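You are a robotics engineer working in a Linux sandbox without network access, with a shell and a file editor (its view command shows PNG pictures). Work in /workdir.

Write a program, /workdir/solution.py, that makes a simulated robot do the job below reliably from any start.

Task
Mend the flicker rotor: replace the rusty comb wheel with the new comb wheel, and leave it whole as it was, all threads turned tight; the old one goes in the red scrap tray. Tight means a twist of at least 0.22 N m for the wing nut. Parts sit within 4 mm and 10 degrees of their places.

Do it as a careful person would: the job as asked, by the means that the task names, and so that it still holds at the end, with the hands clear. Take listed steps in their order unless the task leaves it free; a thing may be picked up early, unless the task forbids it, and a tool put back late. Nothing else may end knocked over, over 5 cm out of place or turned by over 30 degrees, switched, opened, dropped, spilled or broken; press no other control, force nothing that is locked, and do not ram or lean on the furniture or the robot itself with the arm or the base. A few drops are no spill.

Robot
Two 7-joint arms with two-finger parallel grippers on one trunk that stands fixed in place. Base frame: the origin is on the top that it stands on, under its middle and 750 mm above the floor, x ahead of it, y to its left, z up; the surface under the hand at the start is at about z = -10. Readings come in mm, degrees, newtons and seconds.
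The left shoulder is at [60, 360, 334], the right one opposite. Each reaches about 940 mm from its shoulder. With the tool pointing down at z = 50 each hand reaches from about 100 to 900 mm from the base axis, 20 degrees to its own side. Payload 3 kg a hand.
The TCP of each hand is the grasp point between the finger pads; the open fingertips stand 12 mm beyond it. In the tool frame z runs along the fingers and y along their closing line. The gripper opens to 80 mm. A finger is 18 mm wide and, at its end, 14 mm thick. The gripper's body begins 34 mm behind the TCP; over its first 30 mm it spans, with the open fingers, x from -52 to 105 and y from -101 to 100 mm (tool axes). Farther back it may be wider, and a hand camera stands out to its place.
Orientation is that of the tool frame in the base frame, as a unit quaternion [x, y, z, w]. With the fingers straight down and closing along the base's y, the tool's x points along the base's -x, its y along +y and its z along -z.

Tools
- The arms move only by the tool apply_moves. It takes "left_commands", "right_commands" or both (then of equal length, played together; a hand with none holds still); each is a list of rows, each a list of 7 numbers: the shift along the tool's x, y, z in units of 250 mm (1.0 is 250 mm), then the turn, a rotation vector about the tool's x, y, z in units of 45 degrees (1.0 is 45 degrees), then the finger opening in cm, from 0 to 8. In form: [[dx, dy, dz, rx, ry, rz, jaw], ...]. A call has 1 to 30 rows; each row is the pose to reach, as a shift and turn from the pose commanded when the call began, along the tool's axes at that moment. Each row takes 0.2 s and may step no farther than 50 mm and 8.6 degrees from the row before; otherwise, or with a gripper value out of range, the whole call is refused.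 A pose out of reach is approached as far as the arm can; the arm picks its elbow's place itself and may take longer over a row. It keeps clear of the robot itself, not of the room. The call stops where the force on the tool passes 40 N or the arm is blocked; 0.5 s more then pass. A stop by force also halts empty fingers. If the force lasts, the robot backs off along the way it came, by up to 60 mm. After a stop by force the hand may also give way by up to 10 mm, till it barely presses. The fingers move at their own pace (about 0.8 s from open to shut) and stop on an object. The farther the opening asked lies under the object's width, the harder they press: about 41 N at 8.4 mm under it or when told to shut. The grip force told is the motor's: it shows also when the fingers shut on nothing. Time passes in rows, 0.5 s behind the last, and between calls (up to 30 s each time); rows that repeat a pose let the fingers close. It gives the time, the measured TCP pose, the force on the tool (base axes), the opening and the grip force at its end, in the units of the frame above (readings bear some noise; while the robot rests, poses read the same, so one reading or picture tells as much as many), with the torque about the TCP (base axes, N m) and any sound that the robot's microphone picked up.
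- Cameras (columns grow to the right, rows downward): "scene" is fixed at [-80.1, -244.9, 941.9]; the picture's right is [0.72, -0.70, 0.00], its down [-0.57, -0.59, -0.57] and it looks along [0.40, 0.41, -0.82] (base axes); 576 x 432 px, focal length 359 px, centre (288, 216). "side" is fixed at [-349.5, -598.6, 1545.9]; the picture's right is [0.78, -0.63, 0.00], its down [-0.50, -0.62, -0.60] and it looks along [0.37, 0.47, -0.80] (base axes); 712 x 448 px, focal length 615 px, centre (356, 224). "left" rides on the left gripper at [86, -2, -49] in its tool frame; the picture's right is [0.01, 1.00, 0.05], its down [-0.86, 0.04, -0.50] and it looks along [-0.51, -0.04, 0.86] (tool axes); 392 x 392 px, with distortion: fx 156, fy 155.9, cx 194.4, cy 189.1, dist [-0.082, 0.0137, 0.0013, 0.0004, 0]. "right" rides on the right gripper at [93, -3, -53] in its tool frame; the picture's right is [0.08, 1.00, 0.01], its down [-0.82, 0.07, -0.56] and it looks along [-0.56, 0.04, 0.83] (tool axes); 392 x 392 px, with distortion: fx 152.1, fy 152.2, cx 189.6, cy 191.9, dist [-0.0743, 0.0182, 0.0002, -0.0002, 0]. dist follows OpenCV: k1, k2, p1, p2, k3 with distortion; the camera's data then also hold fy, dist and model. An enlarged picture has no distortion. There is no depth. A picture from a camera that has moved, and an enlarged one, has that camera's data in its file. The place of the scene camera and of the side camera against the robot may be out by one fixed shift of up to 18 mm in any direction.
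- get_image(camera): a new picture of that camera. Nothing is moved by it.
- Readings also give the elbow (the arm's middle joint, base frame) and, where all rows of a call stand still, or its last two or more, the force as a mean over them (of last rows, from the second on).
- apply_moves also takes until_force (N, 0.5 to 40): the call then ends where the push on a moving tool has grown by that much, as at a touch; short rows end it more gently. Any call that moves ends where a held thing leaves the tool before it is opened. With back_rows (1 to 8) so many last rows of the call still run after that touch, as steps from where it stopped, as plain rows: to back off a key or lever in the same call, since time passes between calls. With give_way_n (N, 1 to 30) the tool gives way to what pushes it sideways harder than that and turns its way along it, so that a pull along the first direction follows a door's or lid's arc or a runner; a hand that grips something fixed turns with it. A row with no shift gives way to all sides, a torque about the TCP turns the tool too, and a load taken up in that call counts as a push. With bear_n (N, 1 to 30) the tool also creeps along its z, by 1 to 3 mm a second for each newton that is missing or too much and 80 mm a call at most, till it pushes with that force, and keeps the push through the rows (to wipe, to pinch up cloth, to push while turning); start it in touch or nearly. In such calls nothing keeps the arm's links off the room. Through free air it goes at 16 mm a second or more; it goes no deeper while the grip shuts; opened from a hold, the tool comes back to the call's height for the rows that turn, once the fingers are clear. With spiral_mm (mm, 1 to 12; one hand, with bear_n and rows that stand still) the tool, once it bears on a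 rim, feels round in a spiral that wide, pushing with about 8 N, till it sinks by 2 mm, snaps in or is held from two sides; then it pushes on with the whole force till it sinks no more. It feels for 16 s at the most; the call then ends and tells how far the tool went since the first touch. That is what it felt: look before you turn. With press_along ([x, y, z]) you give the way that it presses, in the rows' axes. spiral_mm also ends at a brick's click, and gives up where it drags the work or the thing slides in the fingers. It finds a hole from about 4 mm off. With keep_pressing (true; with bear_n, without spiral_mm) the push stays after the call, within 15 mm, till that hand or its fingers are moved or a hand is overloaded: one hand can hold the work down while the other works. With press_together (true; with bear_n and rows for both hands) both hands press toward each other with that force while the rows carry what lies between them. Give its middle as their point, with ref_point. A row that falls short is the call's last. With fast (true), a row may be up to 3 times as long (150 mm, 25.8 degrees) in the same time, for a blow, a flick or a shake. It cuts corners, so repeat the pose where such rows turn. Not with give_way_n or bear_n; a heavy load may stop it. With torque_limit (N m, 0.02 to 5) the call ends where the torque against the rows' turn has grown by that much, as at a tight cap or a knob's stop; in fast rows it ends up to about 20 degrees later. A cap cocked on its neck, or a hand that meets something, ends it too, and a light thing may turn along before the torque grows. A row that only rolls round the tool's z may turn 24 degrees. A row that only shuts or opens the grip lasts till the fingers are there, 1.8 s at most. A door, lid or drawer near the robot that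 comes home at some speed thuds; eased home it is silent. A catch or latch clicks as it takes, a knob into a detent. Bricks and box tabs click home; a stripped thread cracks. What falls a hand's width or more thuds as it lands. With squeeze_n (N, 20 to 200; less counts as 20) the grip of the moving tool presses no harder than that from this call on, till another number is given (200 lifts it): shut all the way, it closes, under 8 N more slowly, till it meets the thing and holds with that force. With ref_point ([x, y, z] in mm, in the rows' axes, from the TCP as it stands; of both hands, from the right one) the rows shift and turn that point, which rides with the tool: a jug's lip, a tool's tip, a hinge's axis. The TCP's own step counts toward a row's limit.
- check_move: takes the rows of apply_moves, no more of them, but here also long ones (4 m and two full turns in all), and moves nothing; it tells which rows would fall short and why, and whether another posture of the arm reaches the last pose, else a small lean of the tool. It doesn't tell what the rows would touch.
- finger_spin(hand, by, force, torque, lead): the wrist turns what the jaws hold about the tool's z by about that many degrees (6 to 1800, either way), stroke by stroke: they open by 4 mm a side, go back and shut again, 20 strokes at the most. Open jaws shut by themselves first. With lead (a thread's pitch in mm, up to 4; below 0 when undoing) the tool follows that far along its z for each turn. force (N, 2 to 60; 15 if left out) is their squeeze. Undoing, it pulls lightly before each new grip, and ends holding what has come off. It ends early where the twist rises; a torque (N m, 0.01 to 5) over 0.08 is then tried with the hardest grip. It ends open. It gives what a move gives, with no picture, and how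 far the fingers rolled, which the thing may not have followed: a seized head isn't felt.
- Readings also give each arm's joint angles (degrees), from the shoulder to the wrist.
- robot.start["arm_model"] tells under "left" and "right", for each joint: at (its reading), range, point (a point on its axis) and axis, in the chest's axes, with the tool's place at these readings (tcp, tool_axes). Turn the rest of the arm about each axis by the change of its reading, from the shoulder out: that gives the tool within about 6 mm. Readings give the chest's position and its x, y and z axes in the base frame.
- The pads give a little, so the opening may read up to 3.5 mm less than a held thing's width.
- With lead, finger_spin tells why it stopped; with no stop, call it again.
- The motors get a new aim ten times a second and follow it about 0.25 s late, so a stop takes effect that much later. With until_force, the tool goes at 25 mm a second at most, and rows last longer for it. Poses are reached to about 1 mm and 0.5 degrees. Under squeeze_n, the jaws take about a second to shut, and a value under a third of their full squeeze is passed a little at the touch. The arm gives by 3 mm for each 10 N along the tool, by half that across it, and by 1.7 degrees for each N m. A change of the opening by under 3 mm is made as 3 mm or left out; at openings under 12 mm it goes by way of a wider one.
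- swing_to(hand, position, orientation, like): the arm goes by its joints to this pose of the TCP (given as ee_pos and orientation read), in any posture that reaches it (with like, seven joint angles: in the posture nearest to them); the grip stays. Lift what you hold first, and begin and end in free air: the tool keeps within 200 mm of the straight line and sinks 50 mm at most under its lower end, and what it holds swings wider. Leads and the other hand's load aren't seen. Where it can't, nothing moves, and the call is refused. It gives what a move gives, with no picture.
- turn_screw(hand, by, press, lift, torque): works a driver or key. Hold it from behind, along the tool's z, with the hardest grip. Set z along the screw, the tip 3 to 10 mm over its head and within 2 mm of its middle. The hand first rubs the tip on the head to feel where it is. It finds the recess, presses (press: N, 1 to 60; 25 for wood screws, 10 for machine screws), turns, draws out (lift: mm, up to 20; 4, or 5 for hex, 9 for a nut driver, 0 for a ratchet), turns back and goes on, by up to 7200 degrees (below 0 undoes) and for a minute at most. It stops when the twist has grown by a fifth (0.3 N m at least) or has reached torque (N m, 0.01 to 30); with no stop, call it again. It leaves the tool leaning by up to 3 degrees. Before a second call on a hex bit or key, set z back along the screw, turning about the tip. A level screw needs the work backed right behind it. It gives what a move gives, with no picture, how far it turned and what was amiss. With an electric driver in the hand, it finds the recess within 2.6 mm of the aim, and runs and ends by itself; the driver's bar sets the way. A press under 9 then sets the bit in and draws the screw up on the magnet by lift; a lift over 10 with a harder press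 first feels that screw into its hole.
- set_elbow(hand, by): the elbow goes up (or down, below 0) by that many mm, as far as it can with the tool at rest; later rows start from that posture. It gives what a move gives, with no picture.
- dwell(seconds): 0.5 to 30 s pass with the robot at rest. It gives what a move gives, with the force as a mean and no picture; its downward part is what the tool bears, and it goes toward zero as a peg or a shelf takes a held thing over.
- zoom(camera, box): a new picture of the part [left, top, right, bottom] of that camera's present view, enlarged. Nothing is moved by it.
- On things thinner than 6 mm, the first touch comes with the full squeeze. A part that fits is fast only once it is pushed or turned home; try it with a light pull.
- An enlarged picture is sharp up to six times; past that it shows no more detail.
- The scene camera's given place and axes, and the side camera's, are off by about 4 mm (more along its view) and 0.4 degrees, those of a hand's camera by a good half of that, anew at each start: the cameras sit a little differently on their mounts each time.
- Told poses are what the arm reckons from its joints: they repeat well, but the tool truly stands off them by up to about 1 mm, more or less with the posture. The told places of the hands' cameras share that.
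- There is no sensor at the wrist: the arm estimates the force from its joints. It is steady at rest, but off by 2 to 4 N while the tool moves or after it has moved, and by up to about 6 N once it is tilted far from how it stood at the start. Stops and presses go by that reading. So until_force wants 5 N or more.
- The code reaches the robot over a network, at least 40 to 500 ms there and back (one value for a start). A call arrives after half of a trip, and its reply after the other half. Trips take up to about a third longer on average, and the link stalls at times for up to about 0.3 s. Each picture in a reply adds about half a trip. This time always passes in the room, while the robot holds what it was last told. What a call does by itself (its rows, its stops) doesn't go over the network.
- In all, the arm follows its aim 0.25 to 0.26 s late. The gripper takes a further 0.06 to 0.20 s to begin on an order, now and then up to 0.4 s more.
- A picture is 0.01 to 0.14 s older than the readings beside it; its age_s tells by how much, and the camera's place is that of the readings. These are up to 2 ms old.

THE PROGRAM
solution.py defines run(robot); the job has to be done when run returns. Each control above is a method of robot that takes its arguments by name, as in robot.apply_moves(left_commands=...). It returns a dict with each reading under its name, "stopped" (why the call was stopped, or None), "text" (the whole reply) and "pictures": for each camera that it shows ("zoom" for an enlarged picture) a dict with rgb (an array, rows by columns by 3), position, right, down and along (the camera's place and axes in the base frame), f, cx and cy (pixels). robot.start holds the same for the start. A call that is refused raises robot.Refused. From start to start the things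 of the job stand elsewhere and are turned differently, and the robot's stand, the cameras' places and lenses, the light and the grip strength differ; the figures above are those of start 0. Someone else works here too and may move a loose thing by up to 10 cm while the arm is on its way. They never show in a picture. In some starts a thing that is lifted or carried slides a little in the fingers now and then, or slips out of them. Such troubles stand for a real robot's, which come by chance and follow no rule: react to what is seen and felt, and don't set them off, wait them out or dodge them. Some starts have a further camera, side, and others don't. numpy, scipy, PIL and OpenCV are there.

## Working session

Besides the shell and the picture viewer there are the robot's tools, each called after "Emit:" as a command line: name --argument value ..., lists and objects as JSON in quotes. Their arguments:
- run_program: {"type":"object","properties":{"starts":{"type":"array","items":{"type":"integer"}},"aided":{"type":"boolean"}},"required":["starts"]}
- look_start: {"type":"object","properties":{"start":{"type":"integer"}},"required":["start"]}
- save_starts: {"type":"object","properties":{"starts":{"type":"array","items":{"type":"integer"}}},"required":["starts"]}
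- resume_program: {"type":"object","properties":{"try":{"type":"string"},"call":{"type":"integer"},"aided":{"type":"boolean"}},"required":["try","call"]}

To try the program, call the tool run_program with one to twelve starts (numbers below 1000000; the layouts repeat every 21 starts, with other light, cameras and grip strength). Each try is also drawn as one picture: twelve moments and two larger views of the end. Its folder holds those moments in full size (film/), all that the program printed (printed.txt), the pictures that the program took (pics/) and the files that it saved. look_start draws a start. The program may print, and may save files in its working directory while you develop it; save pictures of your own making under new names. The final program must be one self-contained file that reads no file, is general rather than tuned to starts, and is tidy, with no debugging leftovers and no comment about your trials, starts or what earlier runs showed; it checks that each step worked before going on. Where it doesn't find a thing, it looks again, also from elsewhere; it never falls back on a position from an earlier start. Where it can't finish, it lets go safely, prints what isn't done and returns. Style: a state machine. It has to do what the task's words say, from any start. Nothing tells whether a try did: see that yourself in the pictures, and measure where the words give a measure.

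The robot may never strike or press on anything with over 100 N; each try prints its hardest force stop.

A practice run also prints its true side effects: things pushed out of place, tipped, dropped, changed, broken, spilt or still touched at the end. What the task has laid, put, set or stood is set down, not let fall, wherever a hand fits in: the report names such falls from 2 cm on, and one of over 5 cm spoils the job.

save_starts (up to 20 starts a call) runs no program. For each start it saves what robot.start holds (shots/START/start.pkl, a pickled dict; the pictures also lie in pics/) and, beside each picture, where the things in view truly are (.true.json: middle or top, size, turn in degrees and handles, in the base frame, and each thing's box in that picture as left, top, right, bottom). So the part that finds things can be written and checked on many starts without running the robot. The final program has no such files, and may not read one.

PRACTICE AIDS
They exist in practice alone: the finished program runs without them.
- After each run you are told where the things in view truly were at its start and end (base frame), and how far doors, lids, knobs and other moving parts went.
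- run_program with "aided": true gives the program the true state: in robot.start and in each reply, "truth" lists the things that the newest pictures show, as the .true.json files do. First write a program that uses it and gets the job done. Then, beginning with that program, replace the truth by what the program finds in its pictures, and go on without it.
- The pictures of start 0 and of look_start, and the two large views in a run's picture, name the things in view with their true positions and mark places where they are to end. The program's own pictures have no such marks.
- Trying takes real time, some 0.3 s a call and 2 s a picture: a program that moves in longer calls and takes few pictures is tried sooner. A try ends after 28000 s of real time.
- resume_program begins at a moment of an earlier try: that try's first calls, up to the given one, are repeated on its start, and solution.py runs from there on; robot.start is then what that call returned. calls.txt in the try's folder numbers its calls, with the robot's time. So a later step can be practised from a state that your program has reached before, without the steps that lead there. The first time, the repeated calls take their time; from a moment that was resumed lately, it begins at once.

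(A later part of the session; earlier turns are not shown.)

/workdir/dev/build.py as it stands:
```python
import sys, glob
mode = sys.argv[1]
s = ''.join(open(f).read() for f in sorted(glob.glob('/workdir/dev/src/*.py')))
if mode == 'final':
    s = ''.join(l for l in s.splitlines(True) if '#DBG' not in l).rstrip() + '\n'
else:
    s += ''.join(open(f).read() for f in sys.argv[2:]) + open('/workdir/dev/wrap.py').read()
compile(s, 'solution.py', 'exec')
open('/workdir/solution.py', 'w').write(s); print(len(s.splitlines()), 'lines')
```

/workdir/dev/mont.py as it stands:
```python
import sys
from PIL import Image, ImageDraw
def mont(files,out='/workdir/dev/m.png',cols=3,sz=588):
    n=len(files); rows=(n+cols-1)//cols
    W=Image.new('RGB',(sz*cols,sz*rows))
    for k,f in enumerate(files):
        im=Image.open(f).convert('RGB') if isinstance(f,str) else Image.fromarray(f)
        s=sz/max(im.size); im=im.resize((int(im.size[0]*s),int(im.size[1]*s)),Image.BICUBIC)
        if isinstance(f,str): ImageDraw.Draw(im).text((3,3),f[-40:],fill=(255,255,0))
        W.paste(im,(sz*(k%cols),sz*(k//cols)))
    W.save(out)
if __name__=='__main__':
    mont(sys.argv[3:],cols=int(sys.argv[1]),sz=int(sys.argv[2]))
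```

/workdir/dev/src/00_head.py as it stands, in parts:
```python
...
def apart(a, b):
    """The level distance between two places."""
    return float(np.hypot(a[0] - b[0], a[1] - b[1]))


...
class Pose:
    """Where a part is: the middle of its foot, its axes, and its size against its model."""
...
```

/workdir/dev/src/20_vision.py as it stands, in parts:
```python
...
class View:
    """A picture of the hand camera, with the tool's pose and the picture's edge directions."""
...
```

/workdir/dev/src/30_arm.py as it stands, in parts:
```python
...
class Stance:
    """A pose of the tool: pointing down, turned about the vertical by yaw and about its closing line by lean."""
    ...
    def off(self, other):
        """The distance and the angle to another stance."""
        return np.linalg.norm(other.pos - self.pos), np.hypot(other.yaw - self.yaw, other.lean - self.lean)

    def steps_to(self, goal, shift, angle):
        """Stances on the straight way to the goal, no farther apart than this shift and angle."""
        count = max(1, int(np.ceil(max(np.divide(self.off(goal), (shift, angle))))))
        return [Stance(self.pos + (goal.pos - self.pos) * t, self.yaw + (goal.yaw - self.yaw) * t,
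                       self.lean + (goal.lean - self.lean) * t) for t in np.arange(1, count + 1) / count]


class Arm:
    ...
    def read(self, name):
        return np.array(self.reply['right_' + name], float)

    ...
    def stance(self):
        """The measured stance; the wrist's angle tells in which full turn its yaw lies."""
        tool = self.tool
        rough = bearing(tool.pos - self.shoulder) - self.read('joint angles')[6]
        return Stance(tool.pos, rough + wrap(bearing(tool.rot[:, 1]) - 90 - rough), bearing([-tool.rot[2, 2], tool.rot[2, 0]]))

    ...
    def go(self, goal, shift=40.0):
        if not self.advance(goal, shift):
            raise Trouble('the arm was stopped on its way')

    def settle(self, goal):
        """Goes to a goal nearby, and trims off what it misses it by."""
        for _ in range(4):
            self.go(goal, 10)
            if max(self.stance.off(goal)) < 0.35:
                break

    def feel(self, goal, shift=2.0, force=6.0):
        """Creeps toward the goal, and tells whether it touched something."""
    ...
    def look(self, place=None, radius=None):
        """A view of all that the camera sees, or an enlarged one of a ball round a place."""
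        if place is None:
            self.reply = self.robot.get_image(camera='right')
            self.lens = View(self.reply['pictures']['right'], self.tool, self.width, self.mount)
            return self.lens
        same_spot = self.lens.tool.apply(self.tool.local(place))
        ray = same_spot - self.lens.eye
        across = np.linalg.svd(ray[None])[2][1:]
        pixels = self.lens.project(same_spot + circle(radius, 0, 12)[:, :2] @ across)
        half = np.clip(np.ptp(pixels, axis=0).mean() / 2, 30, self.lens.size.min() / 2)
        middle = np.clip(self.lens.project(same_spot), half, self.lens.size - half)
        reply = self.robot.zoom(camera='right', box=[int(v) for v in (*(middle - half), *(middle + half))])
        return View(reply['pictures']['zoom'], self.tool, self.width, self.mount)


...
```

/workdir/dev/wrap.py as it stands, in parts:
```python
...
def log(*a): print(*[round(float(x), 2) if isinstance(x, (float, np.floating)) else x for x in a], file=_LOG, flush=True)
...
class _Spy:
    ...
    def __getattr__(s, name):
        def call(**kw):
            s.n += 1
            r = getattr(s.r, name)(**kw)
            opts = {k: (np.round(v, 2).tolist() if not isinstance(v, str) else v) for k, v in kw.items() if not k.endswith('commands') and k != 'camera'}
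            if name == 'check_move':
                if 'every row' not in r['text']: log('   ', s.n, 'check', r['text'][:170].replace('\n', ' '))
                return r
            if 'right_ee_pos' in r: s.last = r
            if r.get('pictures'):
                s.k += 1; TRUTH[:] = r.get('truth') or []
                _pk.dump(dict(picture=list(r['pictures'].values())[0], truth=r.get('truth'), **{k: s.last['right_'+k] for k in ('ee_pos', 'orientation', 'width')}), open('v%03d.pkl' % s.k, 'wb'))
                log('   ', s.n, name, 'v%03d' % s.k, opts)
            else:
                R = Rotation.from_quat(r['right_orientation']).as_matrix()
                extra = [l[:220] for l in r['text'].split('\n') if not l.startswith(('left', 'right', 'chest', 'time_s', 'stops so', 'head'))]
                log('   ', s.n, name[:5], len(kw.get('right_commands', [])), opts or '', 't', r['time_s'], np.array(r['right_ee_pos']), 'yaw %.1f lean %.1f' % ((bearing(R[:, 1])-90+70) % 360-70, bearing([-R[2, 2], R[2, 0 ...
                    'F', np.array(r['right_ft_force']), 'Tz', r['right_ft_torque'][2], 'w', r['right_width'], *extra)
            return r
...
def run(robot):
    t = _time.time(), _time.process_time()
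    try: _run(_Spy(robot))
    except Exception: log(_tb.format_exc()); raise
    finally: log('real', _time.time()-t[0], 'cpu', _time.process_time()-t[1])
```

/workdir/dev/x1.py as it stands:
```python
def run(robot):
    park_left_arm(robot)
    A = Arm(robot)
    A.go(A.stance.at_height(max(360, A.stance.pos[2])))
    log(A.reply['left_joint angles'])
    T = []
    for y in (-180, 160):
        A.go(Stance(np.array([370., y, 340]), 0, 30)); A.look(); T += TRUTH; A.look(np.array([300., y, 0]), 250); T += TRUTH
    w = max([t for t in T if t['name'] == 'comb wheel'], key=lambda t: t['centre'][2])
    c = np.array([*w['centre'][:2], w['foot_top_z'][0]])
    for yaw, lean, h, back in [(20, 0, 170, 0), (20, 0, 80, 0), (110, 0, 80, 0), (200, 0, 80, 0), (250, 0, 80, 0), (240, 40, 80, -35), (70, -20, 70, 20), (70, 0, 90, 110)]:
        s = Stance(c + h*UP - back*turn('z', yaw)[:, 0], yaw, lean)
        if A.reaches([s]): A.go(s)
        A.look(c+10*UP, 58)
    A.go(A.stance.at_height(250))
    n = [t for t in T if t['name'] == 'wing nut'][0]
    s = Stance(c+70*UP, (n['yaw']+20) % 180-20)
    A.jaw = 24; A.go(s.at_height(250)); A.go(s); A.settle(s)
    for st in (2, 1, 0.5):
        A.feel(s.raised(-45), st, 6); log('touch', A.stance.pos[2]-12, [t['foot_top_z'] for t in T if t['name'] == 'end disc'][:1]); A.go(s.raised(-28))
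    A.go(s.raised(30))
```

```bash
cd /workdir/dev && python3 - <<'E'
p='src/30_arm.py'; s=open(p).read()
s=s.replace("""            self.reply = self.robot.get_image(camera='right')
            self.lens = View(self.reply['pictures']['right'], self.tool, self.width, self.mount)
""","""            reply = self.robot.get_image(camera='right')
            self.lens = View(reply['pictures']['right'], self.tool, self.width, self.mount)
""")
open(p,'w').write(s)
p='wrap.py'; s=open(p).read()
s=s.replace("except Exception: log(_tb.format_exc()); raise","except Exception as e: log(_tb.format_exc()); print('CRASH', repr(e))")
open(p,'w').write(s)
E
python3 build.py dev x1.py; cat ../runs/013_start7/log.txt | head -6; rm -rf ../runs/013_*
```

```text
577 lines
    1 apply 0  t 2.7 [609.9  35.9 361.4] yaw -0.1 lean 0.1 F [ 0.1 -0.1  0. ] Tz 0.01 w 80.0
    2 swing 0 {'hand': 'left', 'position': [60.0, 830.0, 560.0], 'like': [-90, -10, 0, 100, 0, 90, 0], 'orientation': [-0.71, 0.71, 0.0, 0.0]} t 6.0 [609.9  36.  361.4] yaw -0.1 lean 0.1 F [ 0.  -0.1  0. ] Tz 0.01 w 80.0
    3 apply 1  t 6.9 [610.   35.8 361.5] yaw -0.1 lean 0.1 F [ 0.1 -0.2  0. ] Tz 0.0 w 80.0
[-86.0, -14.0, -3.5, 100.4, -0.6, 93.5, 0.5]
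    4 apply 9  t 9.7 [ 370.3 -179.5  340.2] yaw 0.0 lean 29.9 F [ 1.8 -0.6  0.8] Tz -0.01 w 80.0
    5 get_image v001 {}
```

Emit:
run_program --starts '[7]' --aided true

```text
start 7: the program ran to its end; ended at 70 s after 48 calls; force stops 0; side effects: none; picture: runs/014_start7/film.png
truly, at the start (base frame, mm): comb wheel middle [233.0, 149.0, 65.0], turned -81.0 degrees; brass spacer middle [233.0, 149.0, 79.0], turned -81.0 degrees; comb wheel middle [77.0, 209.0, 5.0], turned -132.0 degrees; brass spacer middle [233.0, 149.0, 107.0], turned -81.0 degrees; comb wheel middle [233.0, 149.0, 121.0], turned -81.0 degrees; end disc middle [233.0, 149.0, 132.0], turned -81.0 degrees; wing nut middle [233.0, 149.0, 147.0], turned -37.0 degrees; rusty comb wheel middle [233.0, 149.0, 93.0], turned -81.0 degrees; red scrap tray inside top [208.0, -135.0, 1.0], turned -78.0 degrees; leaflet middle [448.0, 189.0, 136.0], turned -92.0 degrees; flicker case middle [396.0, 681.0, 108.0], turned -53.0 degrees
truly, at the end (base frame, mm): comb wheel middle [233.0, 149.0, 65.0], turned -81.0 degrees; brass spacer middle [233.0, 149.0, 79.0], turned -81.0 degrees; comb wheel middle [77.0, 209.0, 5.0], turned -132.0 degrees; brass spacer middle [233.0, 149.0, 107.0], turned -81.0 degrees; comb wheel middle [233.0, 149.0, 121.0], turned -81.0 degrees; end disc middle [234.0, 149.0, 132.0], turned -81.0 degrees; wing nut middle [233.0, 149.0, 147.0], turned -37.0 degrees; rusty comb wheel middle [233.0, 149.0, 93.0], turned -81.0 degrees; red scrap tray inside top [208.0, -135.0, 1.0], turned -78.0 degrees; leaflet middle [448.0, 189.0, 136.0], turned -92.0 degrees; red scrap tray middle [208.0, -135.0, 12.0], turned -78.0 degrees
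```

```bash
cd /workdir && cut -c1-260 runs/014_start7/log.txt
```

```text
    1 apply 0  t 2.7 [609.9  35.9 361.4] yaw -0.1 lean 0.1 F [ 0.  -0.1  0. ] Tz -0.01 w 80.0
    2 swing 0 {'hand': 'left', 'position': [60.0, 830.0, 560.0], 'like': [-90, -10, 0, 100, 0, 90, 0], 'orientation': [-0.71, 0.71, 0.0, 0.0]} t 6.0 [609.9  36.  361.4] yaw -0.1 lean 0.1 F [ 0.  -0.1  0. ] Tz 0.01 w 80.0
    3 apply 1  t 6.9 [609.9  35.9 361.4] yaw -0.1 lean 0.1 F [ 0.1 -0.2  0. ] Tz 0.0 w 80.0
[-86.4, -13.9, -3.1, 100.3, -0.5, 93.6, 0.6]
    4 apply 9  t 9.5 [ 369.7 -179.7  339.6] yaw -0.1 lean 30.0 F [ 2.  -0.7  0.4] Tz -0.03 w 80.0
    5 get_image v001 {}
    6 zoom v002 {'box': [103, 65, 302, 264]}
    7 apply 9  t 13.7 [370.6 159.6 338.9] yaw 0.1 lean 30.0 F [ 1.2 -0.6  1. ] Tz 0.0 w 80.0
    8 get_image v003 {}
    9 zoom v004 {'box': [105, 65, 304, 264]}
    11 apply 5  t 16.6 [232.6 148.8 283.3] yaw 20.0 lean -0.0 F [ 1.  -0.3 -0.9] Tz 0.01 w 80.0
    12 zoom v005 {'box': [161, 107, 249, 196]}
    14 apply 3  t 19.4 [232.7 149.6 193.3] yaw 20.0 lean 0.1 F [-0.2  0.4  1. ] Tz 0.1 w 80.0
    15 zoom v006 {'box': [139, 129, 268, 258]}
    17 apply 12  t 23.3 [232.9 149.2 192.8] yaw 109.9 lean -0.1 F [ 1.  -1.  -0.7] Tz 0.12 w 80.0
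    18 zoom v007 {'box': [140, 129, 269, 258]}
    20 apply 12  t 27.1 [233.5 148.2 192.4] yaw 200.1 lean -0.4 F [0.1 0.3 0.4] Tz 0.11 w 80.0
    21 zoom v008 {'box': [138, 129, 268, 258]}
    23 apply 7  t 29.9 [232.6 149.8 193.7] yaw 250.2 lean -0.1 F [ 0.9  0.7 -1.1] Tz 0.1 w 80.0
    24 zoom v009 {'box': [140, 129, 269, 257]}
    26 apply 6  t 33.0 [215.3 117.9 192.3] yaw 239.6 lean 40.2 F [ 0.8  1.8 -1.4] Tz 0.2 w 80.0
    27 zoom v010 {'box': [144, 145, 262, 263]}
    29 apply 21  t 38.7 [225.5 129.7 184.4] yaw 84.5 lean -14.7 F [ 1.  -0.6 -0.2] Tz 0.09 w 80.0
    30 apply 2  t 39.9 [226.5 129.7 183. ] yaw 70.3 lean -20.1 F [ 0.6 -0.8 -0.7] Tz 0.02 w 80.0
    31 zoom v011 {'box': [137, 130, 271, 264]}
    33 apply 3  t 42.0 [195.   45.9 203.4] yaw 70.0 lean -0.1 F [ 1.1  0.6 -0.6] Tz 0.03 w 80.0
    34 zoom v012 {'box': [155, 211, 244, 300]}
    35 apply 2  t 43.6 [194.7  45.7 249.4] yaw 70.0 lean 0.1 F [ 0.3  1.1 -0.2] Tz 0.05 w 80.0
    36 apply 10  t 46.4 [233.6 149.4 250.1] yaw 143.0 lean 0.1 F [0.9 0.4 0.9] Tz 0.04 w 24.4
    37 apply 2  t 47.5 [232.9 149.9 183. ] yaw 142.8 lean -0.0 F [1.6 0.  1. ] Tz 0.16 w 24.4
    38 apply 1  t 48.5 [233.4 148.5 183.1] yaw 143.3 lean 0.0 F [1.2 0.1 0.9] Tz 0.2 w 24.4
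    39 apply 1  t 49.7 [232.4 149.2 183.3] yaw 142.8 lean 0.0 F [ 0.9 -0.2  0.7] Tz 0.09 w 24.4
    40 apply 1  t 50.7 [233.5 148.5 183.1] yaw 142.8 lean 0.0 F [ 0.3 -0.1  1. ] Tz 0.06 w 24.4
    41 apply 1  t 51.7 [233.  149.8 182. ] yaw 143.3 lean 0.0 F [0.4 0.  0.4] Tz 0.08 w 24.4
    42 apply 21 {'until_force': 6} t 56.5 [232.7 149.4 146.6] yaw 143.3 lean 0.0 F [0.3 1.1 0.6] Tz 0.17 w 24.4 stopped in row 20 (right hand): the force on the tool changed by as much as was asked; the commanded pose now lies on the row's line, as far along a
touch 134.6 [[129.0, 135.0]]
    43 apply 1  t 57.5 [232.9 148.1 155.3] yaw 142.8 lean 0.0 F [0.  1.  0.4] Tz -0.01 w 24.4
    44 apply 18 {'until_force': 6} t 61.0 [233.2 149.1 146.9] yaw 142.8 lean 0.0 F [1.  0.8 0.4] Tz 0.26 w 24.4 stopped in row 13 (right hand): the force on the tool changed by as much as was asked; the commanded pose now lies on the row's line, as far along a
touch 134.9 [[129.0, 135.0]]
    45 apply 1  t 62.1 [232.5 148.  154.5] yaw 143.3 lean -0.4 F [ 0.4 -0.1 -0.9] Tz 0.08 w 24.4
    46 apply 21 {'until_force': 6} t 67.2 [233.1 149.5 146.9] yaw 143.2 lean -0.3 F [-0.3  0.2  1.1] Tz 0.09 w 24.4 stopped in row 21 (right hand): the force on the tool changed by as much as was asked; the commanded pose now lies on the row's line, as far alo
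touch 134.9 [[129.0, 135.0]]
    47 apply 1  t 68.2 [232.6 148.4 154.5] yaw 142.6 lean 0.2 F [0.6 1.1 0.2] Tz -0.06 w 24.4
    48 apply 2  t 69.4 [233.2 148.8 213.5] yaw 143.1 lean 0.2 F [-0.1 -0.6 -0.7] Tz -0.09 w 24.4
real 44.76 cpu 0.3
```

```bash
cd /workdir/dev && python3 - <<'E'
p='src/30_arm.py'; s=open(p).read()
s=s.replace('''    def steps_to(self, goal, shift, angle):
        """Stances on the straight way to the goal, no farther apart than this shift and angle."""
        count = max(1, int(np.ceil(max(np.divide(self.off(goal), (shift, angle))))))
        return [Stance(self.pos + (goal.pos - self.pos) * t, self.yaw + (goal.yaw - self.yaw) * t,
                       self.lean + (goal.lean - self.lean) * t) for t in np.arange(1, count + 1) / count]
''','''    def toward(self, goal, share):
        return Stance(self.pos + (goal.pos - self.pos) * share, self.yaw + (goal.yaw - self.yaw) * share,
                      self.lean + (goal.lean - self.lean) * share)

    def steps_to(self, goal, shift, angle):
        """Stances on the straight way to the goal, no farther apart than this shift and angle."""
        count = max(1, int(np.ceil(max(np.divide(self.off(goal), (shift, angle))))))
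        return [self.toward(goal, (k + 1) / count) for k in range(count)]
''')
s=s.replace('''        for _ in range(4):
            self.go(goal, 10)
            if max(self.stance.off(goal)) < 0.35:
                break
''','''        self.go(goal, 10)
        for _ in range(3):
            if apart(self.stance.pos, goal.pos) > 0.35:
                self.go(self.stance.toward(goal, 0.5))
''')
open(p,'w').write(s)
p='x1.py'; s=open(p).read()
s=s.replace("for st in (2, 1, 0.5):","for st in (1.5,):")
open(p,'w').write(s)
p='wrap.py'; s=open(p).read()
s=s.replace("extra = [l[:220] for","extra = [l.split('; the commanded pose')[0].replace('(right hand): the force on the tool changed by as much as was asked', 'TOUCH')[:260] for")
open(p,'w').write(s)
E
python3 build.py dev x1.py
```

```text
580 lines
```

Emit:
run_program --starts '[0,2,4,5,6,8,9,10,12,15,17,18]' --aided true

```text
start 0: the program ran to its end; ended at 57 s after 45 calls; force stops 0; side effects: none; picture: runs/015_start0/film.png
truly, at the start (base frame, mm): comb wheel middle [299.0, 188.0, 55.0], turned -87.0 degrees; comb wheel middle [331.0, 344.0, -2.0], turned 99.0 degrees; comb wheel middle [299.0, 188.0, 109.0], turned -87.0 degrees; end disc middle [299.0, 188.0, 119.0], turned -87.0 degrees; wing nut middle [299.0, 188.0, 134.0], turned 78.0 degrees; rusty comb wheel middle [299.0, 188.0, 82.0], turned -87.0 degrees; red scrap tray inside top [197.0, -105.0, -5.0], turned -113.0 degrees; leaflet middle [553.0, 273.0, 117.0], turned -83.0 degrees; flicker case middle [571.0, 692.0, 98.0], turned -98.0 degrees
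truly, at the end (base frame, mm): comb wheel middle [299.0, 188.0, 55.0], turned -88.0 degrees; brass spacer middle [299.0, 188.0, 69.0], turned -88.0 degrees; comb wheel middle [331.0, 344.0, -2.0], turned 99.0 degrees; brass spacer middle [299.0, 188.0, 96.0], turned -88.0 degrees; comb wheel middle [299.0, 188.0, 109.0], turned -88.0 degrees; end disc middle [299.0, 188.0, 119.0], turned -88.0 degrees; wing nut middle [299.0, 188.0, 134.0], turned 78.0 degrees; rusty comb wheel middle [299.0, 188.0, 82.0], turned -88.0 degrees; red scrap tray inside top [197.0, -105.0, -5.0], turned -113.0 degrees; leaflet middle [553.0, 273.0, 117.0], turned -83.0 degrees; red scrap tray middle [197.0, -105.0, 7.0], turned -113.0 degrees

start 2: the program ran to its end; ended at 57 s after 45 calls; force stops 0; side effects: none; picture: runs/015_start2/film.png
truly, at the start (base frame, mm): comb wheel middle [315.0, 137.0, 61.0], turned -84.0 degrees; comb wheel middle [217.0, 222.0, 2.0], turned 147.0 degrees; brass spacer middle [315.0, 137.0, 102.0], turned -84.0 degrees; comb wheel middle [315.0, 137.0, 116.0], turned -84.0 degrees; end disc middle [315.0, 137.0, 126.0], turned -84.0 degrees; wing nut middle [315.0, 137.0, 140.0], turned -84.0 degrees; rusty comb wheel middle [315.0, 137.0, 88.0], turned -84.0 degrees; red scrap tray inside top [402.0, -202.0, -2.0], turned -118.0 degrees; leaflet middle [538.0, 188.0, 117.0], turned -87.0 degrees; red scrap tray middle [402.0, -202.0, 9.0], turned -118.0 degrees; flicker case middle [519.0, 658.0, 98.0], turned -28.0 degrees
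truly, at the end (base frame, mm): comb wheel middle [315.0, 137.0, 61.0], turned -84.0 degrees; brass spacer middle [315.0, 137.0, 75.0], turned -84.0 degrees; comb wheel middle [217.0, 222.0, 2.0], turned 147.0 degrees; brass spacer middle [315.0, 137.0, 102.0], turned -84.0 degrees; comb wheel middle [315.0, 137.0, 116.0], turned -84.0 degrees; end disc middle [315.0, 137.0, 126.0], turned -84.0 degrees; wing nut middle [315.0, 137.0, 140.0], turned -84.0 degrees; rusty comb wheel middle [315.0, 137.0, 88.0], turned -84.0 degrees; red scrap tray inside top [402.0, -202.0, -2.0], turned -118.0 degrees; leaflet middle [538.0, 188.0, 117.0], turned -87.0 degrees; red scrap tray middle [402.0, -202.0, 9.0], turned -118.0 degrees

start 4: the program ran to its end; ended at 58 s after 44 calls; force stops 0; side effects: none; picture: runs/015_start4/film.png
truly, at the start (base frame, mm): comb wheel middle [354.0, 39.0, 67.0], turned -98.0 degrees; comb wheel middle [189.0, 219.0, 7.0], turned 62.0 degrees; brass spacer middle [354.0, 39.0, 109.0], turned -98.0 degrees; comb wheel middle [354.0, 39.0, 123.0], turned -98.0 degrees; end disc middle [354.0, 39.0, 134.0], turned -98.0 degrees; wing nut middle [354.0, 39.0, 148.0], turned 98.0 degrees; rusty comb wheel middle [354.0, 39.0, 95.0], turned -98.0 degrees; red scrap tray inside top [218.0, -228.0, 3.0], turned -105.0 degrees; flicker case middle [706.0, 492.0, 107.0], turned -41.0 degrees; leaflet middle [538.0, 45.0, 127.0], turned -92.0 degrees
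truly, at the end (base frame, mm): comb wheel middle [354.0, 39.0, 67.0], turned -98.0 degrees; brass spacer middle [353.0, 39.0, 81.0], turned -98.0 degrees; comb wheel middle [189.0, 219.0, 7.0], turned 62.0 degrees; brass spacer middle [353.0, 39.0, 109.0], turned -98.0 degrees; comb wheel middle [353.0, 39.0, 123.0], turned -98.0 degrees; end disc middle [353.0, 39.0, 134.0], turned -98.0 degrees; wing nut middle [354.0, 39.0, 148.0], turned 98.0 degrees; rusty comb wheel middle [353.0, 39.0, 95.0], turned -98.0 degrees; leaflet middle [538.0, 45.0, 127.0], turned -92.0 degrees; red scrap tray middle [218.0, -228.0, 13.0], turned -105.0 degrees

start 5: the program ran to its end; ended at 61 s after 45 calls; force stops 0; side effects: none; picture: runs/015_start5/film.png
truly, at the start (base frame, mm): comb wheel middle [335.0, -36.0, 58.0], turned -95.0 degrees; brass spacer middle [335.0, -36.0, 72.0], turned -95.0 degrees; comb wheel middle [221.0, 105.0, 0.0], turned 52.0 degrees; brass spacer middle [335.0, -36.0, 100.0], turned -95.0 degrees; comb wheel middle [335.0, -36.0, 113.0], turned -95.0 degrees; end disc middle [335.0, -36.0, 124.0], turned -95.0 degrees; wing nut middle [335.0, -36.0, 138.0], turned 166.0 degrees; rusty comb wheel middle [335.0, -36.0, 86.0], turned -95.0 degrees; red scrap tray inside top [245.0, -247.0, -4.0], turned -124.0 degrees; leaflet middle [571.0, -41.0, 133.0], turned -82.0 degrees; red scrap tray middle [245.0, -247.0, 7.0], turned -124.0 degrees
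truly, at the end (base frame, mm): comb wheel middle [335.0, -36.0, 58.0], turned -95.0 degrees; brass spacer middle [335.0, -36.0, 72.0], turned -95.0 degrees; comb wheel middle [221.0, 105.0, 0.0], turned 52.0 degrees; brass spacer middle [335.0, -36.0, 100.0], turned -95.0 degrees; comb wheel middle [335.0, -36.0, 113.0], turned -95.0 degrees; end disc middle [335.0, -36.0, 124.0], turned -95.0 degrees; wing nut middle [335.0, -36.0, 138.0], turned 166.0 degrees; rusty comb wheel middle [335.0, -36.0, 86.0], turned -95.0 degrees; red scrap tray inside top [245.0, -247.0, -4.0], turned -124.0 degrees; leaflet middle [571.0, -41.0, 133.0], turned -82.0 degrees; red scrap tray middle [245.0, -247.0, 7.0], turned -124.0 degrees

start 6: the program ran to its end; ended at 53 s after 45 calls; force stops 0; side effects: none; picture: runs/015_start6/film.png
truly, at the start (base frame, mm): comb wheel middle [316.0, -33.0, 59.0], turned -76.0 degrees; brass spacer middle [316.0, -33.0, 73.0], turned -76.0 degrees; comb wheel middle [243.0, 166.0, -1.0], turned -13.0 degrees; brass spacer middle [316.0, -33.0, 100.0], turned -76.0 degrees; comb wheel middle [316.0, -33.0, 114.0], turned -76.0 degrees; end disc middle [316.0, -33.0, 125.0], turned -76.0 degrees; wing nut middle [316.0, -33.0, 139.0], turned -76.0 degrees; rusty comb wheel middle [316.0, -33.0, 86.0], turned -76.0 degrees; red scrap tray inside top [336.0, -367.0, -4.0], turned -98.0 degrees; leaflet middle [579.0, 7.0, 114.0], turned -89.0 degrees; red scrap tray middle [336.0, -367.0, 7.0], turned -98.0 degrees
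truly, at the end (base frame, mm): comb wheel middle [316.0, -33.0, 59.0], turned -76.0 degrees; brass spacer middle [316.0, -33.0, 73.0], turned -76.0 degrees; comb wheel middle [243.0, 166.0, -1.0], turned -13.0 degrees; brass spacer middle [316.0, -33.0, 100.0], turned -76.0 degrees; comb wheel middle [316.0, -33.0, 114.0], turned -76.0 degrees; end disc middle [316.0, -33.0, 125.0], turned -76.0 degrees; wing nut middle [316.0, -33.0, 139.0], turned -76.0 degrees; rusty comb wheel middle [316.0, -33.0, 86.0], turned -76.0 degrees; red scrap tray inside top [336.0, -367.0, -4.0], turned -98.0 degrees; leaflet middle [579.0, 7.0, 114.0], turned -89.0 degrees; red scrap tray middle [336.0, -367.0, 7.0], turned -98.0 degrees

start 8: the program ran to its end; ended at 51 s after 42 calls; force stops 0; side effects: none; picture: runs/015_start8/film.png
truly, at the start (base frame, mm): comb wheel middle [341.0, 170.0, 54.0], turned -95.0 degrees; comb wheel middle [224.0, 179.0, -2.0], turned 103.0 degrees; comb wheel middle [341.0, 170.0, 106.0], turned -95.0 degrees; end disc middle [341.0, 170.0, 116.0], turned -95.0 degrees; wing nut middle [341.0, 170.0, 129.0], turned -95.0 degrees; rusty comb wheel middle [341.0, 170.0, 80.0], turned -95.0 degrees; red scrap tray inside top [311.0, -169.0, -6.0], turned -129.0 degrees; leaflet middle [547.0, 186.0, 130.0], turned -101.0 degrees
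truly, at the end (base frame, mm): comb wheel middle [341.0, 170.0, 54.0], turned -95.0 degrees; brass spacer middle [341.0, 170.0, 67.0], turned -95.0 degrees; comb wheel middle [224.0, 179.0, -2.0], turned 103.0 degrees; brass spacer middle [341.0, 170.0, 93.0], turned -95.0 degrees; comb wheel middle [341.0, 170.0, 106.0], turned -95.0 degrees; end disc middle [341.0, 170.0, 116.0], turned -95.0 degrees; wing nut middle [341.0, 170.0, 129.0], turned -95.0 degrees; rusty comb wheel middle [341.0, 170.0, 80.0], turned -95.0 degrees; red scrap tray inside top [311.0, -169.0, -6.0], turned -129.0 degrees; leaflet middle [547.0, 186.0, 130.0], turned -101.0 degrees; red scrap tray middle [311.0, -169.0, 5.0], turned -129.0 degrees

start 9: the program ran to its end; ended at 47 s after 42 calls; force stops 0; side effects: none; picture: runs/015_start9/film.png
truly, at the start (base frame, mm): comb wheel middle [306.0, 44.0, 54.0], turned -102.0 degrees; brass spacer middle [306.0, 44.0, 67.0], turned -102.0 degrees; comb wheel middle [342.0, 294.0, -2.0], turned 1.0 degrees; brass spacer middle [306.0, 44.0, 93.0], turned -102.0 degrees; comb wheel middle [306.0, 44.0, 106.0], turned -102.0 degrees; end disc middle [306.0, 44.0, 117.0], turned -102.0 degrees; wing nut middle [306.0, 44.0, 130.0], turned 110.0 degrees; rusty comb wheel middle [306.0, 44.0, 80.0], turned -102.0 degrees; red scrap tray inside top [191.0, -149.0, -5.0], turned -90.0 degrees; leaflet middle [574.0, 91.0, 114.0], turned -111.0 degrees; flicker case middle [673.0, 452.0, 97.0], turned -105.0 degrees
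truly, at the end (base frame, mm): comb wheel middle [306.0, 44.0, 54.0], turned -102.0 degrees; brass spacer middle [306.0, 44.0, 67.0], turned -102.0 degrees; comb wheel middle [342.0, 294.0, -2.0], turned 1.0 degrees; brass spacer middle [306.0, 44.0, 93.0], turned -102.0 degrees; comb wheel middle [306.0, 44.0, 106.0], turned -102.0 degrees; end disc middle [306.0, 44.0, 117.0], turned -102.0 degrees; wing nut middle [306.0, 44.0, 130.0], turned 110.0 degrees; rusty comb wheel middle [306.0, 44.0, 80.0], turned -102.0 degrees; red scrap tray inside top [191.0, -149.0, -5.0], turned -90.0 degrees; leaflet middle [574.0, 91.0, 114.0], turned -111.0 degrees; red scrap tray middle [191.0, -149.0, 6.0], turned -90.0 degrees

start 10: the program ran to its end; ended at 61 s after 45 calls; force stops 0; side effects: none; picture: runs/015_start10/film.png
truly, at the start (base frame, mm): comb wheel middle [315.0, -46.0, 60.0], turned -92.0 degrees; comb wheel middle [336.0, 236.0, 5.0], turned -103.0 degrees; comb wheel middle [315.0, -46.0, 112.0], turned -92.0 degrees; end disc middle [315.0, -46.0, 122.0], turned -92.0 degrees; wing nut middle [315.0, -46.0, 136.0], turned 5.0 degrees; rusty comb wheel middle [315.0, -46.0, 86.0], turned -92.0 degrees; red scrap tray inside top [270.0, -299.0, 1.0], turned -48.0 degrees; leaflet middle [547.0, -145.0, 129.0], turned -94.0 degrees; red scrap tray middle [270.0, -299.0, 12.0], turned -48.0 degrees
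truly, at the end (base frame, mm): comb wheel middle [315.0, -46.0, 60.0], turned -92.0 degrees; brass spacer middle [315.0, -46.0, 73.0], turned -92.0 degrees; comb wheel middle [336.0, 236.0, 5.0], turned -103.0 degrees; brass spacer middle [315.0, -46.0, 99.0], turned -92.0 degrees; comb wheel middle [315.0, -46.0, 112.0], turned -92.0 degrees; end disc middle [315.0, -46.0, 122.0], turned -92.0 degrees; wing nut middle [315.0, -46.0, 136.0], turned 5.0 degrees; rusty comb wheel middle [315.0, -46.0, 86.0], turned -92.0 degrees; red scrap tray inside top [270.0, -299.0, 1.0], turned -48.0 degrees; leaflet middle [547.0, -145.0, 129.0], turned -94.0 degrees; red scrap tray middle [270.0, -299.0, 12.0], turned -48.0 degrees

start 12: the program ran to its end; ended at 61 s after 45 calls; force stops 0; side effects: none; picture: runs/015_start12/film.png
truly, at the start (base frame, mm): comb wheel middle [305.0, 127.0, 57.0], turned -80.0 degrees; brass spacer middle [305.0, 127.0, 71.0], turned -80.0 degrees; comb wheel middle [227.0, 234.0, 0.0], turned 50.0 degrees; brass spacer middle [305.0, 127.0, 98.0], turned -80.0 degrees; comb wheel middle [305.0, 127.0, 111.0], turned -80.0 degrees; end disc middle [305.0, 127.0, 122.0], turned -80.0 degrees; wing nut middle [305.0, 127.0, 137.0], turned 163.0 degrees; rusty comb wheel middle [305.0, 127.0, 84.0], turned -80.0 degrees; red scrap tray inside top [488.0, -221.0, -4.0], turned -63.0 degrees; leaflet middle [582.0, 169.0, 129.0], turned -81.0 degrees; red scrap tray middle [488.0, -221.0, 8.0], turned -63.0 degrees
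truly, at the end (base frame, mm): comb wheel middle [305.0, 127.0, 57.0], turned -80.0 degrees; brass spacer middle [305.0, 127.0, 71.0], turned -80.0 degrees; comb wheel middle [227.0, 234.0, 0.0], turned 50.0 degrees; brass spacer middle [305.0, 127.0, 98.0], turned -80.0 degrees; comb wheel middle [305.0, 127.0, 111.0], turned -80.0 degrees; end disc middle [305.0, 127.0, 122.0], turned -80.0 degrees; wing nut middle [305.0, 127.0, 137.0], turned 163.0 degrees; rusty comb wheel middle [305.0, 127.0, 84.0], turned -80.0 degrees; red scrap tray inside top [488.0, -221.0, -4.0], turned -63.0 degrees; leaflet middle [582.0, 169.0, 129.0], turned -81.0 degrees; red scrap tray middle [488.0, -221.0, 8.0], turned -63.0 degrees

start 15: the program ran to its end; ended at 56 s after 42 calls; force stops 0; side effects: none; picture: runs/015_start15/film.png
truly, at the start (base frame, mm): comb wheel middle [274.0, -15.0, 58.0], turned -101.0 degrees; comb wheel middle [255.0, 259.0, -2.0], turned 115.0 degrees; comb wheel middle [274.0, -15.0, 113.0], turned -101.0 degrees; end disc middle [274.0, -15.0, 124.0], turned -101.0 degrees; wing nut middle [274.0, -15.0, 139.0], turned 109.0 degrees; rusty comb wheel middle [274.0, -15.0, 85.0], turned -101.0 degrees; red scrap tray inside top [190.0, -218.0, -6.0], turned -106.0 degrees; leaflet middle [529.0, 59.0, 120.0], turned -109.0 degrees; flicker case middle [638.0, 472.0, 99.0], turned -117.0 degrees
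truly, at the end (base frame, mm): comb wheel middle [274.0, -15.0, 58.0], turned -101.0 degrees; brass spacer middle [274.0, -15.0, 71.0], turned -101.0 degrees; comb wheel middle [255.0, 259.0, -2.0], turned 115.0 degrees; brass spacer middle [274.0, -15.0, 99.0], turned -101.0 degrees; comb wheel middle [274.0, -15.0, 113.0], turned -101.0 degrees; end disc middle [274.0, -15.0, 124.0], turned -101.0 degrees; wing nut middle [274.0, -15.0, 139.0], turned 109.0 degrees; rusty comb wheel middle [274.0, -15.0, 85.0], turned -101.0 degrees; red scrap tray inside top [190.0, -218.0, -6.0], turned -106.0 degrees; leaflet middle [529.0, 59.0, 120.0], turned -109.0 degrees; red scrap tray middle [190.0, -218.0, 5.0], turned -106.0 degrees

start 17: the program ran to its end; ended at 48 s after 45 calls; force stops 0; side effects: none; picture: runs/015_start17/film.png
truly, at the start (base frame, mm): comb wheel middle [239.0, 99.0, 56.0], turned -85.0 degrees; comb wheel middle [334.0, 104.0, 0.0], turned 79.0 degrees; comb wheel middle [239.0, 99.0, 108.0], turned -85.0 degrees; end disc middle [239.0, 99.0, 118.0], turned -85.0 degrees; wing nut middle [239.0, 99.0, 133.0], turned -173.0 degrees; rusty comb wheel middle [239.0, 99.0, 82.0], turned -85.0 degrees; red scrap tray inside top [216.0, -128.0, -3.0], turned -70.0 degrees; leaflet middle [530.0, 134.0, 118.0], turned -90.0 degrees
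truly, at the end (base frame, mm): comb wheel middle [239.0, 99.0, 56.0], turned -85.0 degrees; brass spacer middle [239.0, 99.0, 69.0], turned -85.0 degrees; comb wheel middle [334.0, 104.0, 0.0], turned 79.0 degrees; brass spacer middle [239.0, 99.0, 95.0], turned -85.0 degrees; comb wheel middle [239.0, 99.0, 108.0], turned -85.0 degrees; end disc middle [239.0, 99.0, 118.0], turned -85.0 degrees; wing nut middle [239.0, 99.0, 133.0], turned -173.0 degrees; rusty comb wheel middle [239.0, 99.0, 82.0], turned -85.0 degrees; red scrap tray inside top [216.0, -128.0, -3.0], turned -70.0 degrees; red scrap tray middle [216.0, -128.0, 7.0], turned -70.0 degrees; leaflet middle [530.0, 134.0, 118.0], turned -90.0 degrees

start 18: the program ran to its end; ended at 54 s after 44 calls; force stops 0; side effects: none; picture: runs/015_start18/film.png
truly, at the start (base frame, mm): comb wheel middle [309.0, 103.0, 58.0], turned -88.0 degrees; brass spacer middle [309.0, 103.0, 71.0], turned -88.0 degrees; comb wheel middle [261.0, 204.0, 0.0], turned 154.0 degrees; brass spacer middle [309.0, 103.0, 98.0], turned -88.0 degrees; comb wheel middle [309.0, 103.0, 112.0], turned -88.0 degrees; end disc middle [309.0, 103.0, 122.0], turned -88.0 degrees; wing nut middle [309.0, 103.0, 137.0], turned 84.0 degrees; rusty comb wheel middle [309.0, 103.0, 85.0], turned -88.0 degrees; red scrap tray inside top [183.0, -133.0, -4.0], turned -88.0 degrees; leaflet middle [550.0, 195.0, 122.0], turned -72.0 degrees; flicker case middle [559.0, 616.0, 99.0], turned -33.0 degrees
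truly, at the end (base frame, mm): comb wheel middle [309.0, 103.0, 58.0], turned -88.0 degrees; brass spacer middle [309.0, 103.0, 71.0], turned -88.0 degrees; comb wheel middle [261.0, 204.0, 0.0], turned 154.0 degrees; brass spacer middle [309.0, 103.0, 98.0], turned -88.0 degrees; comb wheel middle [309.0, 103.0, 112.0], turned -88.0 degrees; end disc middle [309.0, 103.0, 122.0], turned -88.0 degrees; wing nut middle [309.0, 103.0, 137.0], turned 84.0 degrees; rusty comb wheel middle [309.0, 103.0, 85.0], turned -88.0 degrees; red scrap tray inside top [183.0, -133.0, -4.0], turned -88.0 degrees; leaflet middle [550.0, 195.0, 122.0], turned -72.0 degrees; red scrap tray middle [183.0, -133.0, 7.0], turned -88.0 degrees
```

```bash
cd /workdir; grep -h -E "^touch|check" runs/015_start*/log.txt | cut -c1-200; for s in 0 2 4; do tail -9 runs/015_start$s/log.txt | head -6| cut -c1-110; done
cat >> dev/lib.py <<'E'
def load(run, k, mount=np.zeros(6)):
    d = pickle.load(open(f'/workdir/runs/{run}/v{k:03d}.pkl','rb'))
    v = View(d['picture'], Pose(np.array(d['ee_pos'],float), Rotation.from_quat(d['orientation']).as_matrix()), d['width'], mount); v.truth = d['truth'] or []
    return v
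def runs(*pat): return [f.split('/')[-1] for p in pat for f in sorted(glob.glob(f'/workdir/runs/{p}_start*'), key=lambda f:int(f.split('start')[-1]))]
E
cd dev; python3 - <<'E'
from lib import *
mont([load(r,k).rgb.astype(np.uint8) for r in runs('015') for k in (1,3)],cols=6,sz=330)
E
```

```text
touch 122.7 [[117.0, 122.0]]
touch 125.3 [[120.0, 125.0]]
touch 124.7 [[119.0, 124.0]]
touch 127.3 [[121.0, 127.0]]
touch 121.1 [[115.0, 121.0]]
touch 125.6 [[120.0, 125.0]]
touch 129.8 [[123.0, 129.0]]
touch 136.8 [[131.0, 137.0]]
touch 127.6 [[121.0, 127.0]]
touch 128.3 [[122.0, 128.0]]
touch 118.9 [[113.0, 119.0]]
touch 119.8 [[114.0, 119.0]]
    39 apply 1  t 45.9 [298.7 188.6 170.6] yaw 78.2 lean -0.0 F [-1.4 -1.  -0.6] Tz -0.34 w 24.1
    40 apply 1  t 46.9 [299.6 188.1 170.7] yaw 78.2 lean -0.0 F [-1.8 -0.8 -0.4] Tz -0.19 w 24.1
    41 apply 1  t 47.9 [298.9 187.2 171.6] yaw 77.7 lean -0.0 F [-1.9 -0.6 -1.1] Tz -0.18 w 24.1
    42 apply 21 {'until_force': 6} t 52.9 [299.  188.3 140.3] yaw 78.2 lean -0.0 F [-1.6 -0.1  3. ] Tz -0.2 w 
    43 apply 10 {'until_force': 6} t 55.1 [298.9 188.5 134.7] yaw 78.2 lean -0.0 F [-1.6  0.2  3. ] Tz -0.1 w 
touch 122.7 [[117.0, 122.0]]
    39 apply 1  t 46.4 [315.7 137.9 178.3] yaw 95.8 lean -0.2 F [ 0.4 -2.3 -0.7] Tz -0.08 w 24.7
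    40 apply 1  t 47.3 [314.5 137.1 177.8] yaw 96.2 lean 0.1 F [ 0.4 -1.8 -0.6] Tz -0.12 w 24.7
    41 apply 1  t 48.2 [314.7 137.1 177.8] yaw 96.2 lean 0.0 F [ 0.2 -2.5 -0.3] Tz -0.18 w 24.7
    42 apply 21 {'until_force': 6} t 53.2 [315.5 136.9 146. ] yaw 96.2 lean 0.2 F [-1.6 -1.2 -1.3] Tz 0.05 w 2
    43 apply 9 {'until_force': 6} t 55.0 [315.5 136.9 141.8] yaw 96.2 lean 0.0 F [-0.8  0.  -1.8] Tz 0.0 w 24.
touch 129.8 [[123.0, 129.0]]
    38 apply 1  t 47.7 [354.6  39.  185.5] yaw 97.9 lean -0.3 F [-1.  -1.6 -0.4] Tz 0.15 w 23.8
    39 apply 1  t 48.6 [354.5  38.3 185. ] yaw 97.9 lean -0.3 F [-0.6 -1.3  0.6] Tz 0.09 w 23.8
    40 apply 1  t 49.5 [353.8  39.1 184.8] yaw 97.9 lean 0.4 F [-1.5 -1.3 -0.2] Tz 0.08 w 23.8
    41 apply 21 {'until_force': 6} t 54.4 [354.4  39.2 153.1] yaw 98.4 lean 0.0 F [-0.9  0.8  0.5] Tz 0.19 w 2
    42 apply 9 {'until_force': 6} t 56.3 [354.   39.3 148.8] yaw 98.0 lean 0.1 F [-1.3  1.3  0.8] Tz 0.06 w 23
touch 136.8 [[131.0, 137.0]]
```

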